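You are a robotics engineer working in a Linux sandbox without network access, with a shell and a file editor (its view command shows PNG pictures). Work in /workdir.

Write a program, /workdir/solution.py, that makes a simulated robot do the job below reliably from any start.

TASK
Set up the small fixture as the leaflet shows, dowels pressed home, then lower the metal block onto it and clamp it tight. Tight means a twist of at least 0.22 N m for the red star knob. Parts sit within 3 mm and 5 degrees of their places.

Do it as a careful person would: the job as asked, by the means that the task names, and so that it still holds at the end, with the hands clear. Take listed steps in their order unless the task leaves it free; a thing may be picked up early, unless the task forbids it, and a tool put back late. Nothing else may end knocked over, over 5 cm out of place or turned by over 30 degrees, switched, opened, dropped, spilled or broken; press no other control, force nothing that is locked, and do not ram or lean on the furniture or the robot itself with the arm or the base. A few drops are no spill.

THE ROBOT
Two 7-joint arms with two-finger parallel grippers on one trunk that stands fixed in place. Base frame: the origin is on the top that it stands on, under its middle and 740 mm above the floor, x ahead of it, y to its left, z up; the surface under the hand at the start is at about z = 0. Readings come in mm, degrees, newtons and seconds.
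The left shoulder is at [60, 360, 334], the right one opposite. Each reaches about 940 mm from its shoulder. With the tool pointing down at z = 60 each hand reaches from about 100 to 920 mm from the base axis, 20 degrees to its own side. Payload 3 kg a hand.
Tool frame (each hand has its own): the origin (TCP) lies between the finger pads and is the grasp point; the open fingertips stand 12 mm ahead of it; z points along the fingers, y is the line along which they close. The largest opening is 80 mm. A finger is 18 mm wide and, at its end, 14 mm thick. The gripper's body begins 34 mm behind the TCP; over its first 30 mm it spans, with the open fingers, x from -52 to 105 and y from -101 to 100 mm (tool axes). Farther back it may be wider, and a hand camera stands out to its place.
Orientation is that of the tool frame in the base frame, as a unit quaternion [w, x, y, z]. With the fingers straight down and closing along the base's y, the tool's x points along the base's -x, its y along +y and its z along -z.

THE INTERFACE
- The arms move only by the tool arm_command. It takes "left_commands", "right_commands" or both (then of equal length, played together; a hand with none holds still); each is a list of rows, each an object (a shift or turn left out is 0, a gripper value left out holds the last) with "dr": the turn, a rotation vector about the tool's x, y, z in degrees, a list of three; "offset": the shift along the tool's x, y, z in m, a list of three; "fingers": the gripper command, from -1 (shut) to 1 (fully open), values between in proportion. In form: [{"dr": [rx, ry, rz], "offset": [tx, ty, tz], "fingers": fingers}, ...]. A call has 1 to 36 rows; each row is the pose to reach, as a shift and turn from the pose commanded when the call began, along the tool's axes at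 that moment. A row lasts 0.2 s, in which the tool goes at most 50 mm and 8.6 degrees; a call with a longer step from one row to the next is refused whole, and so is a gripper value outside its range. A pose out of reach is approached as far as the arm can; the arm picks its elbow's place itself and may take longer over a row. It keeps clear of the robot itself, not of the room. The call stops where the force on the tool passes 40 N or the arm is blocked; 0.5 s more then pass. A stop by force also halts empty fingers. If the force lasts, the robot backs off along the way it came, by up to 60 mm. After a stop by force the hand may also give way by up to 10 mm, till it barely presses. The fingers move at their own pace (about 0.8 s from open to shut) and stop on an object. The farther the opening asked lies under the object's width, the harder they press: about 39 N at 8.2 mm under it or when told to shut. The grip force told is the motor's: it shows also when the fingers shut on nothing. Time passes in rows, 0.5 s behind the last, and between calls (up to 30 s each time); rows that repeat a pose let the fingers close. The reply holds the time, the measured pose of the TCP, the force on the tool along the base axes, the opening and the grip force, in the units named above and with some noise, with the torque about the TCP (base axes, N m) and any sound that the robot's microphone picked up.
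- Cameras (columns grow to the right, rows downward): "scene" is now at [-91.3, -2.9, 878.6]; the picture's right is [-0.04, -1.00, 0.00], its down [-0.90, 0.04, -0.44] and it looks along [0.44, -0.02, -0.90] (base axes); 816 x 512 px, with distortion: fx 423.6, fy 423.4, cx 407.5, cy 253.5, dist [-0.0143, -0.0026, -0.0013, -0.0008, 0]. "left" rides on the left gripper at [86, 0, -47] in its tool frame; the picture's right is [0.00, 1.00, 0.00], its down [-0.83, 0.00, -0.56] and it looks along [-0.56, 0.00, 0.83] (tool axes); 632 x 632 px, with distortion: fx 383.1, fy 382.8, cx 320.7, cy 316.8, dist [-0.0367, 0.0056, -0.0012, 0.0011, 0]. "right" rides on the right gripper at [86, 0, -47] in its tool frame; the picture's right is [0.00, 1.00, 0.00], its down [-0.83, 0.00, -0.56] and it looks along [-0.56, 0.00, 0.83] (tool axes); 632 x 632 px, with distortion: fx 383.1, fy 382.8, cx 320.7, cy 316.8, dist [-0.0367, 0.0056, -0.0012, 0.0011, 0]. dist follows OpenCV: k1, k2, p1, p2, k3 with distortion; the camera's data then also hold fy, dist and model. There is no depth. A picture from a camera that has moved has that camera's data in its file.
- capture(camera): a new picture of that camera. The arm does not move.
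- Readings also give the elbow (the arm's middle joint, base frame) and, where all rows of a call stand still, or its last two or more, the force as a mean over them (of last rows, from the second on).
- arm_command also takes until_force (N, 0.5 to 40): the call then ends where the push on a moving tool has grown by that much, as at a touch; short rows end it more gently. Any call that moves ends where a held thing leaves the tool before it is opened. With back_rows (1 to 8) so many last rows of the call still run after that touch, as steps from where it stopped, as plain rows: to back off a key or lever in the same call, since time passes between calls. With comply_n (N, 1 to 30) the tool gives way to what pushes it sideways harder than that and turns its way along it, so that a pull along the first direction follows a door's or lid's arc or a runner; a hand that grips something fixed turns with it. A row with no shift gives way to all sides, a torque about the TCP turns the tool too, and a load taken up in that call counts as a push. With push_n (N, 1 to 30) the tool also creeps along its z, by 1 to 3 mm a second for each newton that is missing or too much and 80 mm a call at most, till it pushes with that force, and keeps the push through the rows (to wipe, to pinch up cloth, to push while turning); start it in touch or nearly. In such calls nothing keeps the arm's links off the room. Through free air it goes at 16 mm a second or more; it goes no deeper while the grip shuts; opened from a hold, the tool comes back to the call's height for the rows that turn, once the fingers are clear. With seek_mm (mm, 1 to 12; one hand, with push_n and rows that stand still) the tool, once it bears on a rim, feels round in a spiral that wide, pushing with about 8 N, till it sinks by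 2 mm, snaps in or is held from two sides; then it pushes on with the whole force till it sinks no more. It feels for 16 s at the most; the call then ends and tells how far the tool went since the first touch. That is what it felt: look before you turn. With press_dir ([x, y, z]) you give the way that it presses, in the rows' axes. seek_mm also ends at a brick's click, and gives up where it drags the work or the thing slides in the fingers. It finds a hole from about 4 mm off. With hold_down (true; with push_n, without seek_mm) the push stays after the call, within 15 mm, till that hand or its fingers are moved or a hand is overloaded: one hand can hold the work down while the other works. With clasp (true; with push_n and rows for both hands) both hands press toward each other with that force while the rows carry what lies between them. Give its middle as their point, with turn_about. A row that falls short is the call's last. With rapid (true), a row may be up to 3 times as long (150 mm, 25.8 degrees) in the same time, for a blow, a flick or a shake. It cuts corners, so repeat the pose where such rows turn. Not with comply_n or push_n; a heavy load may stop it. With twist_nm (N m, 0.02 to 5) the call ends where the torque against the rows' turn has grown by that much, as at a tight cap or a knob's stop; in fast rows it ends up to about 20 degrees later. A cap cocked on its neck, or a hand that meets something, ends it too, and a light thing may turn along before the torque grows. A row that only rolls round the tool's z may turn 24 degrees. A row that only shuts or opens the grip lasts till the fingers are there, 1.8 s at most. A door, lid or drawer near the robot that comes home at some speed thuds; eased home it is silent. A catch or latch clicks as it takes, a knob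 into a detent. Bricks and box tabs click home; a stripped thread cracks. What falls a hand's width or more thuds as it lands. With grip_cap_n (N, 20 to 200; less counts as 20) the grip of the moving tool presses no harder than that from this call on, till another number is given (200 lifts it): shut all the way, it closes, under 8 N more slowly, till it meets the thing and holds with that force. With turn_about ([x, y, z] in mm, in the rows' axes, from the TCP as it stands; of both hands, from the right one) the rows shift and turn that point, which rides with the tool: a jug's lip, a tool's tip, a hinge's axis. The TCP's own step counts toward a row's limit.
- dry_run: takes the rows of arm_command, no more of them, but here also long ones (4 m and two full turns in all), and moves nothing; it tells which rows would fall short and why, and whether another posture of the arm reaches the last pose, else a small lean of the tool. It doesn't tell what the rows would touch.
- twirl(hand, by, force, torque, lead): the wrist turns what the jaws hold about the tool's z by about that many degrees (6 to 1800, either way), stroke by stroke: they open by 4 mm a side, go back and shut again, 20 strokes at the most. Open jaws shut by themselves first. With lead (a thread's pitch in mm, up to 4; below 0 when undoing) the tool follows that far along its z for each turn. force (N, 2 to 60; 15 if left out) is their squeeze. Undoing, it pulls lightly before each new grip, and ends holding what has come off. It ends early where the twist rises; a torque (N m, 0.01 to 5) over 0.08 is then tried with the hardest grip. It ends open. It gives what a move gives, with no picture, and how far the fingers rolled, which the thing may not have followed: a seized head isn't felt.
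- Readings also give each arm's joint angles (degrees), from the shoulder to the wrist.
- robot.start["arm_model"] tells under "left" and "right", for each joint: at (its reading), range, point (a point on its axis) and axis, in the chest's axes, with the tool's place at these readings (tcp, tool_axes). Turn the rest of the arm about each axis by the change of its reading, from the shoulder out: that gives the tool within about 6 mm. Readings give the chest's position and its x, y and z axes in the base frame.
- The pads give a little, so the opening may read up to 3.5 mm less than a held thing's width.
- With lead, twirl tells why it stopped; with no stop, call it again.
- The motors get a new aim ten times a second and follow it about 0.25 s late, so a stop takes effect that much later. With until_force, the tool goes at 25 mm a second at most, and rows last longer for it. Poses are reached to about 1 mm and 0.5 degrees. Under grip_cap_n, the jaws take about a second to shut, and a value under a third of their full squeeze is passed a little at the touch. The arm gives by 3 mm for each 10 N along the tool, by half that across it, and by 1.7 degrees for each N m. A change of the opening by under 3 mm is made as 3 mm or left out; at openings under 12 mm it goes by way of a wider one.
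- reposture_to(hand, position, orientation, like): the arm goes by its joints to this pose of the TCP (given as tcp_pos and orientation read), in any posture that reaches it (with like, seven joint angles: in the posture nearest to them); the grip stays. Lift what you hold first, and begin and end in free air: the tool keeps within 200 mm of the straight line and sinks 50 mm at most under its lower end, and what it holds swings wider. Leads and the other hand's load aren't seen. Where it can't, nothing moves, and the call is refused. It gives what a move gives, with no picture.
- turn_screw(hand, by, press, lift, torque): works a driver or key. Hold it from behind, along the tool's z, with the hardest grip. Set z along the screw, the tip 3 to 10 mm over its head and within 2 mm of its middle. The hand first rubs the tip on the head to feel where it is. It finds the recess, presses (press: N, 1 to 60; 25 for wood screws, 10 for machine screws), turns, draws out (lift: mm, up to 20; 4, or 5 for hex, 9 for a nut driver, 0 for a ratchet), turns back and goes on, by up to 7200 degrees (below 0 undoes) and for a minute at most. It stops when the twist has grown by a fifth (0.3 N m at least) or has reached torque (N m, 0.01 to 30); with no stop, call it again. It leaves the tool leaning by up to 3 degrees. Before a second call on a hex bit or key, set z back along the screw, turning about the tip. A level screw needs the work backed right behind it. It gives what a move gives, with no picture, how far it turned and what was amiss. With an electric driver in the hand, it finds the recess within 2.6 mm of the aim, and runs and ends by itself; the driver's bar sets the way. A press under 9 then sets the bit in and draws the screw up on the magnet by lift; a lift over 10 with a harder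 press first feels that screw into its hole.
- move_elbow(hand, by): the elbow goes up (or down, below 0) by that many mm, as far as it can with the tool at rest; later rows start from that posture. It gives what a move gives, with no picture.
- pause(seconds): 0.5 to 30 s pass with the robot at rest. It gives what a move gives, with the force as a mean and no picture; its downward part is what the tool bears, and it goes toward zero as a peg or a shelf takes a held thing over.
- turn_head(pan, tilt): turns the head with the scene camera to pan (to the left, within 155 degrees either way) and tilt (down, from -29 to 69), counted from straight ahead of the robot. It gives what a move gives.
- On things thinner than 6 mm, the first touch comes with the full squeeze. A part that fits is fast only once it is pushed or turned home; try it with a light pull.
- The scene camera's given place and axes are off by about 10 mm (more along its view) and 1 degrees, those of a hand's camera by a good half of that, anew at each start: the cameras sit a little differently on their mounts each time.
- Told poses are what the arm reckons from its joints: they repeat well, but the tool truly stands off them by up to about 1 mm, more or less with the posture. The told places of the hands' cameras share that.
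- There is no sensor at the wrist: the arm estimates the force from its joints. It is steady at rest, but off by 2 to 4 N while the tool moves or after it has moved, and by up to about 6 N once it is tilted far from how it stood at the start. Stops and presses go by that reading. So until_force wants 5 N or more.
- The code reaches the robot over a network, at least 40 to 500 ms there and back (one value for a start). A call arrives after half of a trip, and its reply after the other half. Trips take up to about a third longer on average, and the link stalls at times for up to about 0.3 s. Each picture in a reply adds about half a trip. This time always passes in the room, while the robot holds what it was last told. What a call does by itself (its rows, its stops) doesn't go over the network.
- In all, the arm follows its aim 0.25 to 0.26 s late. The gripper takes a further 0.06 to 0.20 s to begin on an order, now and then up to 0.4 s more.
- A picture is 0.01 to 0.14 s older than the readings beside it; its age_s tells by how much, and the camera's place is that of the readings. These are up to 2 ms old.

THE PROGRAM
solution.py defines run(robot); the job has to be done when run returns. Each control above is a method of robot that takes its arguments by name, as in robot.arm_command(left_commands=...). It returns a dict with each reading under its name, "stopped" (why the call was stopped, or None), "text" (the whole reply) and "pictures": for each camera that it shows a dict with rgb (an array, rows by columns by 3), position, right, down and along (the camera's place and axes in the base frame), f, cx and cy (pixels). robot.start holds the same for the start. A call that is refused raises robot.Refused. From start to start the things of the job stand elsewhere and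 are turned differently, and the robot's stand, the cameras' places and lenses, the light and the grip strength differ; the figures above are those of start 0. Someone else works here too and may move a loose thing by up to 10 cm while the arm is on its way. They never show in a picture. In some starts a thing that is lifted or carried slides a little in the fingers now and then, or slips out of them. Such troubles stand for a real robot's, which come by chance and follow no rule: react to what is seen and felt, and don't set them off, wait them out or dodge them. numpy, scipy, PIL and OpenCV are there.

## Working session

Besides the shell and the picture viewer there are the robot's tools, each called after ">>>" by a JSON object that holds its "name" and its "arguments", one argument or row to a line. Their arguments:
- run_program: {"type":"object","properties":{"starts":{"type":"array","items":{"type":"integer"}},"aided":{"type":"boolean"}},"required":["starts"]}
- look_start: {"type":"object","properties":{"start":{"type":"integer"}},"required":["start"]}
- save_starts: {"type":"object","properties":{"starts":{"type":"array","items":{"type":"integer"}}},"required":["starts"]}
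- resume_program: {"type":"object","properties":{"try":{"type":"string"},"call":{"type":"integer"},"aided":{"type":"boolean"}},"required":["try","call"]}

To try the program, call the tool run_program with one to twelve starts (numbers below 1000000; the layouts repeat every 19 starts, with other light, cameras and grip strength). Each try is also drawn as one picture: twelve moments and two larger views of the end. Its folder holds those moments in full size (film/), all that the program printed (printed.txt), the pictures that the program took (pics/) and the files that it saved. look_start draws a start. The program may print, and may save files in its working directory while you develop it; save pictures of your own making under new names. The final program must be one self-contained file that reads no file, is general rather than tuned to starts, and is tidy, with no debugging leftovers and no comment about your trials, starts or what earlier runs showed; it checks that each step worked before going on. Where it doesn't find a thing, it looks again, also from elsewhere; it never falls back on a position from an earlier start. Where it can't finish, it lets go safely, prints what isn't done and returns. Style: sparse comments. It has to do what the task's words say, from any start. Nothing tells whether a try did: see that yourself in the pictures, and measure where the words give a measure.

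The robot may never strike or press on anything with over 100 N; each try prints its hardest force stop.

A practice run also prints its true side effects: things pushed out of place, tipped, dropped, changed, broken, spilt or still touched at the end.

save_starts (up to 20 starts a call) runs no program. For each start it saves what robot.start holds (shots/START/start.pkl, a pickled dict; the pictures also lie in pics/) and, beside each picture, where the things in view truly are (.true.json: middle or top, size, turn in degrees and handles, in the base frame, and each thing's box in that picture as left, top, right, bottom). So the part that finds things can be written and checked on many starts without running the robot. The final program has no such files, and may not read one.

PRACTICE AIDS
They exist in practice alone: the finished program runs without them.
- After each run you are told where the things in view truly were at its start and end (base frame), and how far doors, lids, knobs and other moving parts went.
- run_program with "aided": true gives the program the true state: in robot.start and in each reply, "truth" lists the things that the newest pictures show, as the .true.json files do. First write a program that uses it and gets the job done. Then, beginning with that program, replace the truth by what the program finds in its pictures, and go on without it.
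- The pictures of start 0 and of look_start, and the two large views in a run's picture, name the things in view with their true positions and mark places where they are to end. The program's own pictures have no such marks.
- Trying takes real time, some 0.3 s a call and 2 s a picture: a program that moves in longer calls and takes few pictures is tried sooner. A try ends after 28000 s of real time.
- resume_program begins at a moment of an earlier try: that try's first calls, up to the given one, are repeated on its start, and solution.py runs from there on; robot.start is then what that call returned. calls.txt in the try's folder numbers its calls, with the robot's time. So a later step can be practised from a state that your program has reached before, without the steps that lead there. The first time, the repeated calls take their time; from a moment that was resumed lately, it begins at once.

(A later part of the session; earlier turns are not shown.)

```bash
cd /workdir && ls && ls src dev runs && wc -l src/*.py && cat dev/mk.sh && cat src/1_geometry.py src/2_camera.py
```

```text
dev
pics
runs
shots
solution.py
src
start0
dev:
a.png
b.png
ba.py
ba2.py
ba3.py
ba_005_start0.pkl
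ba_005_start2.pkl
base0.py
c.png
debug.py
ed.py
exp1.py
exp2.py
exp2a.py
exp4.py
exp5.py
exp6.py
exp_common.py
geo.py
kin.py
lg.sh
lib.py
listtruth.py
m0.png
m12.png
m16.png
m4.png
m8.png
mk.sh
mont.py
ov.py
resume.txt
src_018
src_022
sum.sh
t1.py
t10.py
t11.py
t12.py
t13.py
t14.py
t15.py
t16.py
t17.py
t18.py
t19.py
t2.py
t20.py
t21.py
t22.py
t23.py
t24.py
t25.py
t26.py
t27.py
t3.py
t4.py
t5.py
t6.py
t7.py
t8.py
t9.py
vis.py

runs:
002_start1
003_start0
004_start0
005_start0
005_start2
006_start0
007_start8
008_start8
009_start8
010_start1
011_start8
012_start8
013_start8
014_start8
015_start0
015_start1
015_start2
015_start3
016_start1
017_start0
018_start1
018_start2
018_start3
018_start4
018_start5
018_start6
019_start3
020_start10
020_start11
020_start3
020_start6
020_start7
020_start9
021_start12
021_start13
021_start14
021_start15
021_start16
021_start17
021_start18
021_start3
022_start13
023_start13
023_start14
023_start15
023_start16
023_start17
023_start18
023_start2

src:
1_geometry.py
2_camera.py
3_search.py
4_arm.py
5_plan.py
6_job.py
  287 src/1_geometry.py
  140 src/2_camera.py
  244 src/3_search.py
  178 src/4_arm.py
  200 src/5_plan.py
  662 src/6_job.py
 1711 total
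#!/bin/bash
cd /workdir; python3 - "$@" <<'PY'
import sys,glob
parts=[open(f).read().rstrip('\n')+'\n' for f in sorted(glob.glob('src/[1-9]_*.py'))+sys.argv[1:]]
open('solution.py','w').write('\n\n'.join(parts))
compile(open('solution.py').read(),'solution.py','exec')
PY
"""Sets up the small fixture as its leaflet shows and clamps the metal block on it.

Lengths are in mm and angles in degrees. A pose is a 4 x 4 matrix in the base frame.
The fixture's frame lies on the table under the pallet's middle, with x toward the stud.
"""
import contextlib
import itertools

import cv2
import numpy as np
from numpy.linalg import inv, norm
from scipy.spatial.transform import Rotation


class Trouble(Exception):
    """A step did not work."""


# ---------------------------------------------------------------- poses

X, Y, Z = np.eye(3)


def pose(at=(0, 0, 0), yaw=0, pitch=0, roll=0):
    T = np.eye(4)
    T[:3, :3] = Rotation.from_euler("ZYX", [yaw, pitch, roll], degrees=True).as_matrix()
    T[:3, 3] = at
    return T


def tool(at, yaw, pitch=0):
    """The tool pointing down; a positive pitch raises the side with the camera."""
    return pose(at, yaw, 180 + pitch)


def twist(v):
    T = np.eye(4)
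    T[:3, :3] = cv2.Rodrigues(np.radians(np.asarray(v[3:6], float)))[0]
    T[:3, 3] = v[:3]
    return T


def untwist(T):
    return np.r_[T[:3, 3], Rotation.from_matrix(T[:3, :3]).as_rotvec(degrees=True)]


def shifted(T, by):
    T = T.copy()
    T[:3, 3] += by
    return T


def raised(T, height):
    return shifted(T, (0, 0, height))


def apply(T, points):
    return np.asarray(points, float) @ T[:3, :3].T + T[:3, 3]


def heading(T):
    """The turn about the vertical, told by the y axis."""
    return np.degrees(np.arctan2(-T[0, 1], T[1, 1]))


def wrap(angle, period=360):
    return (angle + period / 2) % period - period / 2


def angle_between(a, b):
    return np.degrees(np.arccos(np.clip(a @ b / norm(a) / norm(b), -1, 1)))


# ---------------------------------------------------------------- shapes

FACE_FRAMES = {"+z": pose(), "-z": pose(pitch=180), "+x": pose(pitch=90), "-x": pose(pitch=-90),
               "+y": pose(roll=-90), "-y": pose(roll=90)}


def line(a, b, n, trim=0.06):
    """Samples of an edge: rows of point and direction."""
    a, b = np.array(a, float), np.array(b, float)
    t = np.linspace(trim, 1 - trim, n)[:, None]
    return np.c_[a + (b - a) * t, np.tile((b - a) / norm(b - a), (n, 1))]


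def polygon(corners, step, trim=0.06):
    corners = np.array(corners, float)
    return np.vstack([line(a, b, max(2, int(norm(b - a) / step)), trim)
                      for a, b in zip(corners, np.roll(corners, -1, 0))])


def rectangle(x0, x1, y0, y1, z, step, trim=0.06):
    return polygon([(x0, y0, z), (x1, y0, z), (x1, y1, z), (x0, y1, z)], step, trim)


def circle(x, y, z, r, n=16):
    a = np.arange(n) * 2 * np.pi / n
    c, s = np.cos(a), np.sin(a)
    return np.c_[x + r * c, y + r * s, np.full(n, z), -s, c, np.zeros(n)]


def on_face(face, *marks):
    """Marks drawn in a frame whose z looks out of a face: rows of point, direction and normal."""
    F, marks = FACE_FRAMES[face], np.vstack(marks)
    return np.c_[apply(F, marks[:, :3]), marks[:, 3:] @ F[:3, :3].T, np.tile(F[:3, 2], (len(marks), 1))]


def holes(face, height, found):
    return on_face(face, *(circle(x, y, height, r, max(16, int(2.5 * r))) for x, y, r in found))


def corners(half):
    return np.array(list(itertools.product((-1, 1), repeat=3))) * half


def chamfered(half, by):
    return np.vstack([corners(np.array(half) - by * (1 - np.eye(3)[k])) for k in range(3)])


def turned(*rings):
    return np.vstack([circle(0, 0, z, r, 32)[:, :3] for z, r in rings])


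def lobed(*rings):
    a = np.radians(np.arange(0, 360, 6))
    return np.vstack([np.c_[np.c_[np.cos(a), np.sin(a)] * (r + 1.3 * np.cos(5 * a))[:, None], np.full(60, z)] for z, r in rings])


def box(x0, x1, y0, y1, z0, z1):
    return pose(((x0 + x1) / 2, (y0 + y1) / 2, (z0 + z1) / 2)), np.abs([x1 - x0, y1 - y0, z1 - z0]) / 2


def post(x, y, r, z0, z1):
    return box(x - r, x + r, y - r, y + r, z0, z1)


def placed(T, boxes):
    return [(T @ B, half) for B, half in boxes]


def skin(boxes, step):
    """Points that cover the faces of boxes."""
    found = []
    for B, half in boxes:
        grid = np.stack(np.meshgrid(*[np.linspace(-h, h, int(2 * h / step) + 2) for h in half]), -1).reshape(-1, 3)
        found.append(apply(B, grid[(np.abs(grid) > half - 1e-6).any(1)]))
    return np.vstack(found)


def distance(points, boxes):
    """How far the nearest of the points is from the boxes; below zero inside."""
    least = np.inf
    if len(points):
        for B, half in boxes:
            out = np.abs((points - B[:3, 3]) @ B[:3, :3]) - half
            least = min(least, (norm(np.maximum(out, 0), axis=1) + np.minimum(out.max(1), 0)).min())
    return least


def hidden(eye, points, boxes, grow):
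    """Which points lie behind one of the boxes, seen from the eye."""
    behind = np.zeros(len(points), bool)
    for B, half in boxes:
        start = (eye - B[:3, 3]) @ B[:3, :3]
        if (np.abs(start) < half + grow).all():
            continue
        way = (points - eye) @ B[:3, :3] + 1e-9
        a, b = (-half - grow - start) / way, (half + grow - start) / way
        enter, leave = np.minimum(a, b).max(1), np.maximum(a, b).min(1)
        behind |= (enter < leave) & (enter < 1) & (leave > 0)
    return behind


class Shape:
    """Boxes for collisions, a convex hull for the outline, and marks on the faces."""

    def __init__(self, boxes, hull=None, marks=(), step=5):
        self.boxes, self.hull = boxes, hull
        self.marks = np.vstack([np.zeros((0, 9)), *marks])
        self.half = boxes[0][1]
        self.points = skin(boxes, step)


def solid(half):
    return [(np.eye(4), np.array(half, float))]


def dowel(r):
    return Shape(solid((r, r, 14)), turned((-14, r - 2), (-10, r), (10, r), (14, r - 2)),
                 [on_face(face, circle(0, 0, 14, r - 2, 24)) for face in ("+z", "-z")])


PINS = ((0, 66), (-16, -66), (16, -66))
POST_TOP, PIN_TOP, PALLET_TOP, BLOCK_TOP, STRAP_TOP, STUD_TOP = 50, 60.5, 68, 126, 138, 158.5
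STUD_X, HEEL_X, DOWEL_Y = 62, 92, 33
PLATE_HOLES = [(x, y, 4.3) for x, y in PINS] + [(0, DOWEL_Y, 6.1), (0, -DOWEL_Y, 8.1)]
STRAP_HOLES = [(7, 0, 4.7), (37, 0, 4.3)]
LEAFLET_BOARD = pose((76, 0, 135), pitch=-60)

BLOCK_TOP_MARKS = on_face("+z", rectangle(-26.3, 26.3, -50.3, 50.3, 29, 4), rectangle(-17.1, 17.1, 21.1, 45.2, 29, 4, 0.25),
                          rectangle(-17.1, 17.1, -45.2, -21.1, 29, 4, 0.25))
FRONT_HOLES = [(z, y, 4) for y in (-43, 43) for z in (20.5, -3.5)]
KNOB_TOP_MARKS = holes("+z", 11.5, [(0, 0, 9.2), (0, 0, 4.25)])

SHAPES = {
    "fixture": Shape([box(-45, 108, -98, 98, 0, 10), post(STUD_X, 0, 7, 10, 18), post(STUD_X, 0, 4, 18, STUD_TOP),
                      post(HEEL_X, 0, 8, 10, BLOCK_TOP), post(HEEL_X, 0, 4, BLOCK_TOP, 137)]
                     + [post(x, y, 8, 10, POST_TOP) for x, y in PINS]
                     + [post(x, y, 4, POST_TOP, PIN_TOP) for x, y in PINS],
                     marks=[on_face("+z", rectangle(-44.9, 108.1, -97.5, 97.9, 9.4, 5),
                                    rectangle(-40.1, -28.1, -34.8, 35.2, 9.4, 3, 0.2))]),
    "leaflet": Shape([(LEAFLET_BOARD, np.array([152, 212, 3.0])), box(10, 195, -210, 210, 0, 4)],
                     apply(LEAFLET_BOARD, corners((150, 208, 1))), step=8),
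    "holder": Shape(solid((22, 55, 8)), chamfered((22, 55, 8), 1)),
    "plate": Shape(solid((28, 79, 9)), chamfered((28, 79, 9), 0.6), [holes("+z", 9, PLATE_HOLES), holes("-z", 9, PLATE_HOLES[:3])]),
    "thin": dowel(6),
    "thick": dowel(8),
    "block": Shape(solid((28, 52, 29)), chamfered((28, 52, 29), 1.7), [BLOCK_TOP_MARKS]),
    "strap": Shape(solid((49, 12, 6)), chamfered((49, 12, 6), 0.6),
                   [holes("+z", 6, STRAP_HOLES), holes("-z", 6, np.multiply(STRAP_HOLES, (-1, 1, 1)))]),
    "knob": Shape(solid((19, 19, 11.5)), None, [KNOB_TOP_MARKS]),
    "whole block": Shape(solid((28, 52, 29)), chamfered((28, 52, 29), 1.7), [
        BLOCK_TOP_MARKS, holes("-z", 29, [(0, -DOWEL_Y, 8.5), (0, DOWEL_Y, 6.5)]),
        holes("-x", 28, FRONT_HOLES + [(5, -14, 10), (5, 15, 12)]), holes("+x", 28, [(-4.5, -14.5, 12), (-4.5, 14.5, 12)]),
        holes("+y", 52, [(0, -8, 11)]), holes("-y", 52, [(0, 8, 11)])]),
    "whole knob": Shape(solid((19, 19, 11.5)), lobed((-4, 16), (-2, 18), (9.5, 18), (11.5, 16)),
                        [KNOB_TOP_MARKS, holes("-z", 11.5, [(0, 0, 8.5), (0, 0, 4.25)])]),
}
DOWELS = ("thin", "thick")
ROUND = (*DOWELS, "knob")
SEATS = {
    "plate": pose((0, 0, POST_TOP + 9)),
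    "thin": pose((0, DOWEL_Y, PALLET_TOP)),
    "thick": pose((0, -DOWEL_Y, PALLET_TOP)),
    "block": pose((0, 0, PALLET_TOP + 29)),
    "strap": pose((STUD_X - 7, 0, BLOCK_TOP + 6)),
    "knob": pose((STUD_X, 0, STRAP_TOP + 11.5)),
}

# The quarter turns that a part needs to lie right, with its x, y, +z or -z up.
QUARTER_TURNS = {"plate": (2, 1, 0, 2), "block": (2, 1, 0, 2), "strap": (1, 2, 0, 0), "knob": (1, 1, 0, 2),
                 "thin": (0, 0, 1, 1), "thick": (0, 0, 1, 1)}

PALM = [box(-19, 19, -102, 102, -70, -34), box(-23, 23, -102, 102, -110, -70), box(-53, -19, -17, 17, -82, -44),
        box(72, 110, -15, 15, -82, -47), box(20, 75, -8, 8, -100, -66), box(-45, 45, -100, 100, -155, -106),
        box(-50, 50, -50, 50, -265, -155)]


def finger_boxes(opening):
    y = opening / 2
    return [b for s in (1, -1) for b in (box(-9, 9, s * y, s * (y + 14), -8, 12),
                                         box(-10.5, 10.5, s * (y + 7), s * (y + 25), -34, -8))]


def alone(name):
    return {name: np.eye(4)}


def whole(name):
    """The name of the shape that shows a part from all sides."""
    return "whole " + name if "whole " + name in SHAPES else name


def boxes_of(things):
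    return [b for name, T in things.items() for b in placed(T, SHAPES[name].boxes)]


def lying(name, x, y, yaw):
    """The pose of a loose thing on the table."""
    if name in DOWELS:
        return pose((x, y, SHAPES[name].half[0]), yaw, 90)
    return pose((x, y, 0 if name in ("fixture", "leaflet") else SHAPES[name].half[2]), yaw)




def turns_left(name, up):
    """How many quarter turns a part needs to lie right when this direction in it points up."""
    side = np.abs(up).argmax()
    return QUARTER_TURNS[name][side + (side == 2 and up[2] < 0)]


def lies_right(name, T):
    right = lying(name, 0, 0, 0)
    return (turns_left(name, T[2, :3]) == 0 and abs(T[2, 3] - right[2, 3]) < 3
            and abs(angle_between(T[:3, 2] * np.sign(T[2, 2] + 1e-9), Z) - angle_between(right[:3, 2], Z)) < 8)
# ---------------------------------------------------------------- pictures

class View:
    """A picture with its camera, whose told pose is corrected by `mount`."""

    def __init__(self, picture, mount=np.eye(4), cover=()):
        u, _, vt = np.linalg.svd(np.array([picture["right"], picture["down"], picture["along"]]).T)
        self.told = pose(picture["position"])
        self.told[:3, :3] = u @ vt
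        self.pose = self.told @ mount
        self.focal = np.array([picture["f"], picture.get("fy", picture["f"])])
        self.centre = np.array([picture["cx"], picture["cy"]])
        self.lens = np.array(picture.get("dist", np.zeros(5)), float)
        self.image = cv2.GaussianBlur(picture["rgb"].astype(np.float32), (0, 0), 0.7)
        self.cover = list(cover)

    @property
    def eye(self):
        return self.pose[:3, 3]

    def project(self, points, camera=None):
        camera = self.pose if camera is None else camera
        c = (np.asarray(points, float) - camera[:3, 3]) @ camera[:3, :3]
        depth = np.maximum(c[..., 2], 1)
        x, y = np.clip(c[..., 0] / depth, -1.6, 1.6), np.clip(c[..., 1] / depth, -1.6, 1.6)
        k1, k2, p1, p2, k3 = self.lens
        r = x * x + y * y
        g = 1 + r * (k1 + r * (k2 + r * k3))
        bent = np.stack([x * g + 2 * p1 * x * y + p2 * (r + 2 * x * x), y * g + p1 * (r + 2 * y * y) + 2 * p2 * x * y], -1)
        return bent * self.focal + self.centre

    def contains(self, uv, border=5):
        height, width = self.image.shape[:2]
        return (uv >= border).all(-1) & (uv[..., 0] < width - border) & (uv[..., 1] < height - border)

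    def sample(self, uv, image=None):
        uv = uv.astype(np.float32)
        return cv2.remap(self.image if image is None else image, uv[..., 0], uv[..., 1], cv2.INTER_LINEAR,
                         borderMode=cv2.BORDER_REPLICATE)

    def colours(self, points):
        return self.sample(self.project(points)[None])[0]

    def find_edges(self, points, directions, reach):
        """The best edge within `reach` pixels across each sample: its place, normal and strength."""
        uv = self.project(points)
        along = self.project(points + 0.1 * directions) - uv
        along /= norm(along, axis=1)[:, None] + 1e-12
        normal = np.c_[-along[:, 1], along[:, 0]]
        steps = np.arange(-reach - 1.5, reach + 1.6, 0.5)
        centres = uv[:, None] + normal[:, None] * steps[:, None]
        profile = np.mean([self.sample(centres + k * along[:, None]) for k in range(-2, 3)], 0)
        slope = norm(profile[:, 2:] - profile[:, :-2], axis=2)
        steps, inner = steps[1:-1], slope[:, 1:-1]
        score = inner * ((inner >= slope[:, :-2]) & (inner > slope[:, 2:])) * np.exp(-0.5 * (steps[1:-1] / reach) ** 2)
        rows, best = np.arange(len(uv)), score.argmax(1) + 1
        before, peak, after = (slope[rows, best + k] for k in (-1, 0, 1))
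        offset = steps[best] + np.clip(0.25 * (before - after) / np.minimum(before - 2 * peak + after, -1e-6), -0.3, 0.3)
        return uv + normal * offset[:, None], normal, peak * (score.max(1) > 0)


def own_edges(view, shape, T):
    """Samples of the marks and the outline that a shape shows to the view."""
    eye = apply(inv(T), view.eye)
    sight = eye - shape.marks[:, :3]
    parts = [shape.marks[(sight * shape.marks[:, 6:]).sum(1) > 0.2 * norm(sight, axis=1), :6]]
    if shape.hull is None:
        parts[0] = parts[0][~hidden(eye, parts[0][:, :3] + (0, 0, 3), shape.boxes[1:], 1.5)]
    elif ((apply(T, shape.hull) - view.eye) @ view.pose[:3, 2]).min() > 10:
        uv = view.project(apply(T, shape.hull))
        ring = cv2.convexHull(uv.astype(np.float32), returnPoints=False)[:, 0]
        for a, b in zip(ring, np.roll(ring, -1)) if len(ring) > 2 else ():
            n = min(40, int(norm(uv[a] - uv[b]) / 4) + 1)
            parts.append(line(shape.hull[a], shape.hull[b], n, 0.5 / n))
    return np.vstack(parts)


def visible_edges(view, members, T, boxes):
    """Edge samples that the view can see of a group: its members' names with their poses in it."""
    found = []
    for name, place in members.items():
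        edges = own_edges(view, SHAPES[name], T @ place)
        edges = np.c_[apply(place, edges[:, :3]), edges[:, 3:] @ place[:3, :3].T]
        points = apply(T, edges[:, :3])
        others = boxes_of({other: T @ P for other, P in members.items() if other != name})
        found.append(edges[view.contains(view.project(points)) & ~hidden(view.eye, points, [*view.cover, *boxes, *others], 1.5)])
    return np.vstack(found)


def solve(misfit, x, spread, scale, rounds=3):
    """Robust least squares for pixel misfits, with x held near zero by its spread."""
    hold = np.diag((0.5 * max(1, scale) / np.asarray(spread, float)) ** 2)
    for _ in range(rounds):
        r = misfit(x)
        J = np.stack([(misfit(x + 0.01 * e) - r) / 0.01 for e in np.eye(len(x))], 1)
        weighted = J.T * (0.2 / (1 + (r / scale) ** 2))
        x = x - np.linalg.solve(weighted @ J + hold, weighted @ r + hold @ x)
    return x


def match(view, members, T, boxes, reach):
    """Pairs a group's samples with edges. Gives the samples' count and a misfit function of pose and camera."""
    edges = visible_edges(view, members, T, boxes)
    if len(edges) < 8:
        return 0, lambda T, camera=None: np.zeros(0)
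    found, normal, strength = view.find_edges(apply(T, edges[:, :3]), edges[:, 3:] @ T[:3, :3].T, reach)
    good = strength > 2.5
    points, found, normal = edges[good, :3], found[good], normal[good]
    return len(edges), lambda T, camera=None: ((view.project(apply(T, points), camera) - found) * normal).sum(1)


def fit(views, members, T, spread, boxes=(), reaches=(8, 5, 3, 2, 1.5), about=None):
    """Moves a pose, by `spread` in the frame `about`, onto the pictures' edges. Gives it and the share that fits."""
    about = pose(T[:3, 3]) if about is None else about
    rest, x = inv(about) @ T, np.zeros(6)

    def misfit(x):
        return np.concatenate([pair(about @ twist(x) @ rest) for pair in pairs])

    for reach in reaches:
        counts, pairs = zip(*(match(view, members, about @ twist(x) @ rest, boxes, reach) for view in views))
        if not sum(counts):
            return T, 0.0
        x = solve(misfit, x, spread, max(0.5, reach / 3))
    return about @ twist(x) @ rest, float((np.abs(misfit(x)) < 1).sum() / sum(counts))


def calibrate(views, fixture, boxes):
    """The fixture's pose and the camera's true mount from views that were each fitted to the fixture alone."""
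    spread = [30, 30, 0.3, 0.15, 0.15, 10, 10, 10, 20, 1.5, 1.5, 1.5]
    pairs = [match(view, alone("fixture"), own, boxes, 2)[1] for view, own in views]
    x = np.zeros(12)
    for scale in (10, 3, 1, 0.5):
        def misfit(x):
            return np.concatenate([pair(fixture @ twist(x), view.told @ twist(x[6:]))
                                   for pair, (view, _) in zip(pairs, views)])
        x = solve(misfit, x, spread, scale)
    return fixture @ twist(x), twist(x[6:]), float(np.median(np.abs(misfit(x))))
```

```bash
cd /workdir && cat src/3_search.py
```

```text
# ---------------------------------------------------------------- finding things

WORK_AREA = (-20, 720, -660, 620)
# The face that a thing turns upward: its middle's x, its height, its size in x and y, and the search's cell.
FACES = {"fixture": (31.5, 10, 153, 196, 4), "leaflet": (14, 8, 28, 420, 4), "block": (0, 58, 53, 101, 3),
         "holder": (0, 15, 46, 111, 3), "plate": (0, 18, 56, 158, 3), "strap": (0, 12, 98, 24, 2.5),
         "knob": (0, 20, 34, 34, 2), "thick": (0, 9, 26, 15, 2), "thin": (0, 7, 26, 11, 2)}

RIVALS = {"block": "holder", "holder": "block"}


def around(T, radius):
    return T[0, 3] - radius, T[0, 3] + radius, T[1, 3] - radius, T[1, 3] + radius


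def ramp(value, low, high):
    return np.clip((value - low) / (high - low), 0, 1)


def refit(view, name, T, boxes=(), slack=4):
    """Fits a thing that lies on the table and is known to about `slack` mm."""
    reach = np.clip(slack * view.focal[0] / norm(T[:3, 3] - view.eye), 2, 14)
    spread = [2 * slack, 2 * slack, 0.2, 0.05, 0.05, 0.01 if name == "knob" else 8 if name in DOWELS else 3]
    return fit([view], alone(name), T, spread, boxes, np.geomspace(reach, 1.5, 5))


class Finder:
    """Looks for things that lie on the mat in one view."""

    def __init__(self, view):
        self.view, self.boxes = view, []
        red, green, blue = np.moveaxis(np.log(view.image + 6), 2, 0)
        self.green, self.greenness = green, green - (red + blue) / 2
        mat = np.median(self.greenness[self.greenness > np.percentile(self.greenness, 97) - 0.13])
        self.red = ramp(red - green, 0.2, 0.5)
        self.yellow = ramp(green - blue, 0.4, 0.6) * ramp(red - green, -0.15, -0.05)
        self.foreign = np.maximum(ramp(mat - self.greenness, 0.05, 0.15), np.maximum(self.red, self.yellow))
        self.free = np.ones_like(self.foreign)
        self.explain(view.cover)

    def explain(self, boxes):
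        """Takes what is known out of the search."""
        self.boxes += boxes
        for B, half in boxes:
            points = apply(B, corners(half + 1.5))
            if ((points - self.view.eye) @ self.view.pose[:3, 2]).min() > 5:
                cv2.fillConvexPoly(self.free, cv2.convexHull(self.view.project(points).round().astype(np.int32)), 0)

    def read(self, cue, T, points):
        return self.view.sample(self.view.project(apply(T, np.array(points, ndmin=3))), cue)

    def candidates(self, name, area):
        """Places where the thing's upper face stands out from the mat, best first, with their scores."""
        middle, height, length, width, cell = FACES[name]
        radius = np.hypot(length, width) / 2
        n = int(radius / cell) + 5
        x, y = np.mgrid[area[0] - n * cell:area[1] + n * cell:cell, area[2] - n * cell:area[3] + n * cell:cell]
        uv, uv_floor = (self.view.project(np.dstack([x, y, np.full(x.shape, z)])) for z in (height, 0))
        free = self.view.sample(uv, self.free) * self.view.contains(uv, 1)
        cue = self.view.sample(uv, np.maximum(self.red, self.yellow) if name == "knob" else self.foreign)
        inner = (cue - 0.5) * free
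        outer = (cue * self.view.sample(uv_floor, self.foreign) - 0.5) * free
        u, v = np.mgrid[-n:n + 1, -n:n + 1] * cell
        best, yaws = np.zeros(x.shape), np.zeros(x.shape)
        step = min(15, np.degrees(2.5 * cell / radius))
        for yaw in {"leaflet": np.arange(-40, 40, step), "knob": [0]}.get(name, np.arange(0, 180, step)):
            c, s = np.cos(np.radians(yaw)), np.sin(np.radians(yaw))
            along, across = u * c + v * s, v * c - u * s
            out = np.maximum(np.abs(along) - length / 2, np.abs(across) - width / 2)
            face = ramp(out, cell / 2, -cell / 2) * (out > -12)
            rim = ramp(out, 0.5, 0.5 + cell) * (out < 4 * cell) * (along < length / 2 if name == "leaflet" else 1)
            score = (cv2.filter2D(inner, -1, face / face.sum(), borderType=cv2.BORDER_CONSTANT)
                     - cv2.filter2D(outer, -1, rim / rim.sum(), borderType=cv2.BORDER_CONSTANT))
            yaws[score > best] = yaw
            best = np.maximum(best, score)
        x, y, best, yaws = (a[n:-n, n:-n] for a in (x, y, best, yaws))
        found = []
        while len(found) < 3 and best.max() > 0.58:
            k = np.unravel_index(best.argmax(), best.shape)
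            found.append((best[k], x[k], y[k], yaws[k]))
            best[np.hypot(x - x[k], y - y[k]) < radius + 3] = 0
        return [(score, lying(name, x, y, yaw + turn) @ pose((-middle, 0, 0)))
                for score, x, y, yaw in found for turn in ((0, 180) if name in ("fixture", "plate", "strap") else (0,))]

    def graded(self, name, area):
        """Fitted poses for a thing, best first, with grades from 0 to 2."""
        found = []
        for score, T in self.candidates(name, area):
            if name != "fixture" or self.read(self.yellow, T, np.linspace((-34, -30, 10), (-34, 30, 10), 12)).mean() > 0.15:
                T, fits = refit(self.view, name, T, self.boxes)
                found.append((T, score + fits))
        return sorted(found, key=lambda pair: -pair[1])

    def find(self, name, area=WORK_AREA):
        """The pose of a thing, or None. Either dowel passes for the other."""
        for T, grade in self.graded(name, area):
            rivals = self.graded(RIVALS[name], around(T, 45)) if name in RIVALS else []
            if grade > max([1.1] + [other for _, other in rivals]):
                return T
        return None

    def dowel_name(self, T):
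        """Tells the dowels apart, from close by, by the band that does not mirror the mat."""
        along, across = np.mgrid[-7:7.1, -13:13.1:0.5]
        profile = self.read(self.greenness, raised(T, 1), np.dstack([0 * along, across, along])).mean(0)
        band = np.maximum(np.median(np.r_[profile[:5], profile[-5:]]) - profile, 0)
        return "thick" if band.sum() / 2 > 12.2 * np.sort(band)[-5:].mean() else "thin"

    def facing_front(self, T):
        """The block's pose, turned so that the face with the small holes looks along -x."""
        side = np.sign(apply(inv(T), self.view.eye)[0])
        disc = circle(0, 0, 0, 1)[:, [2, 0, 1]]
        inside, outside = (np.median(self.read(self.green, T, [disc * r + (28 * side, y, z) for z, y, _ in FRONT_HOLES]), 1)
                           for r in (1.5, 6.5))
        has_holes = np.median(outside - inside) > 0.25
        return T if has_holes == (side < 0) else T @ pose(yaw=180)

    def on_lobe(self, T):
        """The knob's pose, turned so that a lobe points along x."""
        ring = circle(0, 0, 9, 17, 60)[:, :3]
        wave = self.read(self.red, T, ring)[0] @ np.exp(5j * np.arctan2(ring[:, 1], ring[:, 0]))
        return T @ pose(yaw=np.degrees(np.angle(wave)) / 5)


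def changes(before, after, known, boxes):
    """Where two pictures from one place differ, outside the known boxes: points on the table or boxes, with their sizes."""
    change = np.log(after.image + 10) - np.log(before.image + 10)
    change = cv2.GaussianBlur(norm(change - np.median(change, (0, 1)), axis=2), (0, 0), 0.8)
    finder = Finder(after)
    finder.explain([(B, half + 8) for B, half in known])
    mask = (change * finder.free > max(0.17, 7 * np.median(change))).astype(np.uint8)
    _, _, stats, middles = cv2.connectedComponentsWithStats(cv2.morphologyEx(mask, cv2.MORPH_CLOSE, np.ones((5, 5))))
    for area, middle in zip(stats[1:, cv2.CC_STAT_AREA], middles[1:]):
        ray = after.pose[:3, :3] @ np.r_[(middle - after.centre) / after.focal, 1]
        points = after.eye + ray * (np.arange(10, 160, 4)[:, None] - after.eye[2]) / ray[2]
        point = points[hidden(after.eye, points, boxes, 0).argmin()]
        if area > 5 and WORK_AREA[0] < point[0] < WORK_AREA[1] and WORK_AREA[2] < point[1] < WORK_AREA[3]:
            yield point, np.sqrt(area) * norm(point - after.eye) / after.focal[0]


def attitudes(name, leaning):
    """Turns of a part that differ in outline: flat on one of its sides, or leaning."""
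    if name in ROUND:
        tilts = (20, 45, 70) if leaning else (0, 90)
        tilts, spins = (tilts, [0]) if name in DOWELS else ([*tilts, *(180 - t for t in tilts if t < 90)], (0, 24, 48))
        return [pose(yaw=yaw, pitch=tilt) @ pose(yaw=spin) for tilt in tilts for yaw in range(0, 360 if tilt % 180 else 1, 15)
                for spin in spins]
    long = FACE_FRAMES["+z"] if name == "strap" else pose(yaw=90)
    leans = itertools.product(range(0, 91, 10), range(0, 180, 20)) if leaning else ((0, 0), (0, 90), (90, 0))
    return [pose(yaw=yaw, pitch=pitch, roll=roll) @ long for pitch, roll in leans
            for yaw in np.arange(0, 360 if pitch % 90 else 180, 8 / max(0.7, np.cos(np.radians(pitch))))]


class Hunt:
    """Looks for a fallen part in any attitude, in several views of one place."""

    CELL, CELLS = 4, (100, 100, 60)

    def __init__(self, views, name, centre, things):
        self.views, self.name, self.boxes, self.shape = views, name, boxes_of(things), SHAPES[whole(name)]
        self.origin = np.r_[centre[:2] - self.CELL * self.CELLS[0] / 2, 0]
        self.fields = [self.edge_field(view) for view in views]
        grid = self.origin + self.CELL * np.indices(self.CELLS).reshape(3, -1).T
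        self.columns = grid[(grid[:, 2] == 0) & (norm(grid[:, :2] - centre[:2], axis=1) < 18 + 0.5 * self.shape.half.max())]
        self.possible = np.ones(len(grid), bool)
        for view in views:
            finder, uv = Finder(view), view.project(grid)
            cue = cv2.dilate(np.maximum(finder.red, finder.yellow) if name == "knob" else finder.foreign, np.ones((9, 9)))
            empty = self.possible & view.contains(uv) & (view.sample(uv.reshape(self.CELLS[0], -1, 2), cue).ravel() < 0.4)
            self.possible[empty] = hidden(view.eye, grid[empty], [*self.boxes, *view.cover], 3)
        self.possible = self.possible.reshape(self.CELLS)
        self.floors = [self.floor(self.boxes), self.floor(boxes_of({"fixture": things["fixture"]})[:1]), np.zeros(self.CELLS[:2])]

    def cells(self, points):
        return tuple(np.moveaxis(np.clip(np.round((points - self.origin) / self.CELL), 0, np.array(self.CELLS) - 1).astype(int), -1, 0))

    def floor(self, boxes):
        """The height of what stands in each cell."""
        points, heights = skin(boxes, self.CELL - 1), np.zeros(self.CELLS[:2])
        np.maximum.at(heights, self.cells(points)[:2], points[:, 2])
        return heights

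    @staticmethod
    def edge_field(view):
        """The edges' doubled directions, spread over some pixels."""
        gradient = cv2.Sobel(view.image, -1, 1, 0) / 8 + 1j * cv2.Sobel(view.image, -1, 0, 1) / 8
        field = (gradient ** 2).sum(2) / ((np.abs(gradient) ** 2).sum(2) + 20)
        return cv2.GaussianBlur(np.dstack([field.real, field.imag]).astype(np.float32), (0, 0), 2.5)

    def places(self, R):
        """Where the part could rest, turned so, without showing against the bare mat."""
        hull = apply(R, self.shape.hull)
        core = hull[::len(hull) // 20] * (1 - 3 / norm(hull, axis=1).max())
        body = apply(R, skin(solid(self.shape.half - 3), 9)) if len(hull) == 24 else core
        under = self.cells(self.columns[:, None] + body)[:2]
        heights = [(floor[under] - body[:, 2]).max(1) + body[:, 2].min() - hull[:, 2].min() for floor in self.floors]
        found = np.unique(np.vstack([self.columns + Z * z[:, None] for z in heights]), axis=0)
        return found[self.possible[self.cells(found[:, None] + core)].mean(1) > (0.85 if self.name == "knob" else 0.5)]

    def best_place(self, R):
        places = self.places(R)
        if not len(places):
            return 0, R
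        scores, middle = np.zeros(len(places)), shifted(R, np.median(places, 0))
        for view, field in zip(self.views, self.fields):
            edges = own_edges(view, self.shape, middle)
            edges = edges[::len(edges) // 40 + 1]
            if not len(edges):
                continue
            along = view.project(apply(middle, edges[:, :3] + edges[:, 3:])) - view.project(apply(middle, edges[:, :3]))
            angle = 2 * np.arctan2(along[:, 0], -along[:, 1])
            uv = view.project(places[:, None] + apply(R, edges[:, :3]))
            scores += ((view.sample(uv, field) * np.c_[np.cos(angle), np.sin(angle)]).sum(2) * view.contains(uv)).mean(1)
        return scores.max(), shifted(R, places[scores.argmax()])

    def fitted(self, T, level=False, reaches=(9, 6, 4, 2.5, 1.5)):
        """A pose moved onto the edges, the share of them that fit, and by how many those outnumber the others."""
        members, free = alone(whole(self.name)), 0.03 if level else 8
        T, share = fit(self.views, members, T, [8, 8, free, free, free, 8], self.boxes, reaches)
        seen = sum(len(visible_edges(view, members, T, self.boxes)) for view in self.views)
        unseen = sum(len(own_edges(view, self.shape, T)) for view in self.views) - seen
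        return T, (share * seen + 0.3 * unseen) / max(1, seen + unseen), (share - 0.35) * seen

    def can_rest(self, T):
        """Only the knob leans without a support."""
        return (self.name == "knob" or np.abs(T[2, :3]).max() > 0.99 or self.name in DOWELS and abs(T[2, 2]) < 0.15
                or distance(apply(T, self.shape.points), self.boxes) < 4)

    def best(self, seeds, leaning):
        ranked = sorted((self.best_place(R) for R in attitudes(self.name, leaning)), key=lambda pair: -pair[0])
        found = [self.fitted(T) for T in seeds]
        found += [self.fitted(T, self.name in DOWELS and not leaning) for score, T in ranked[:30] if score > 0]
        best = max((one for one in found if self.can_rest(one[0])), key=lambda one: one[1], default=(None, 0))
        if best[1] and self.name not in ROUND:
            turns = itertools.product((0, 180), range(0, 360, 90 if self.name == "block" else 180))
            best = max((self.fitted(best[0] @ pose(yaw=yaw, pitch=pitch), False, (3, 2, 1.5)) for yaw, pitch in turns),
                       key=lambda one: one[2])
        return best[:2]

    def find(self, seeds):
        """The part's likeliest pose, and the share of its edges that fit."""
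        flat = self.best(seeds, False)
        leaning = self.best([], True) if flat[1] < 0.72 else flat
        return leaning if leaning[1] > flat[1] + 0.07 else flat
```

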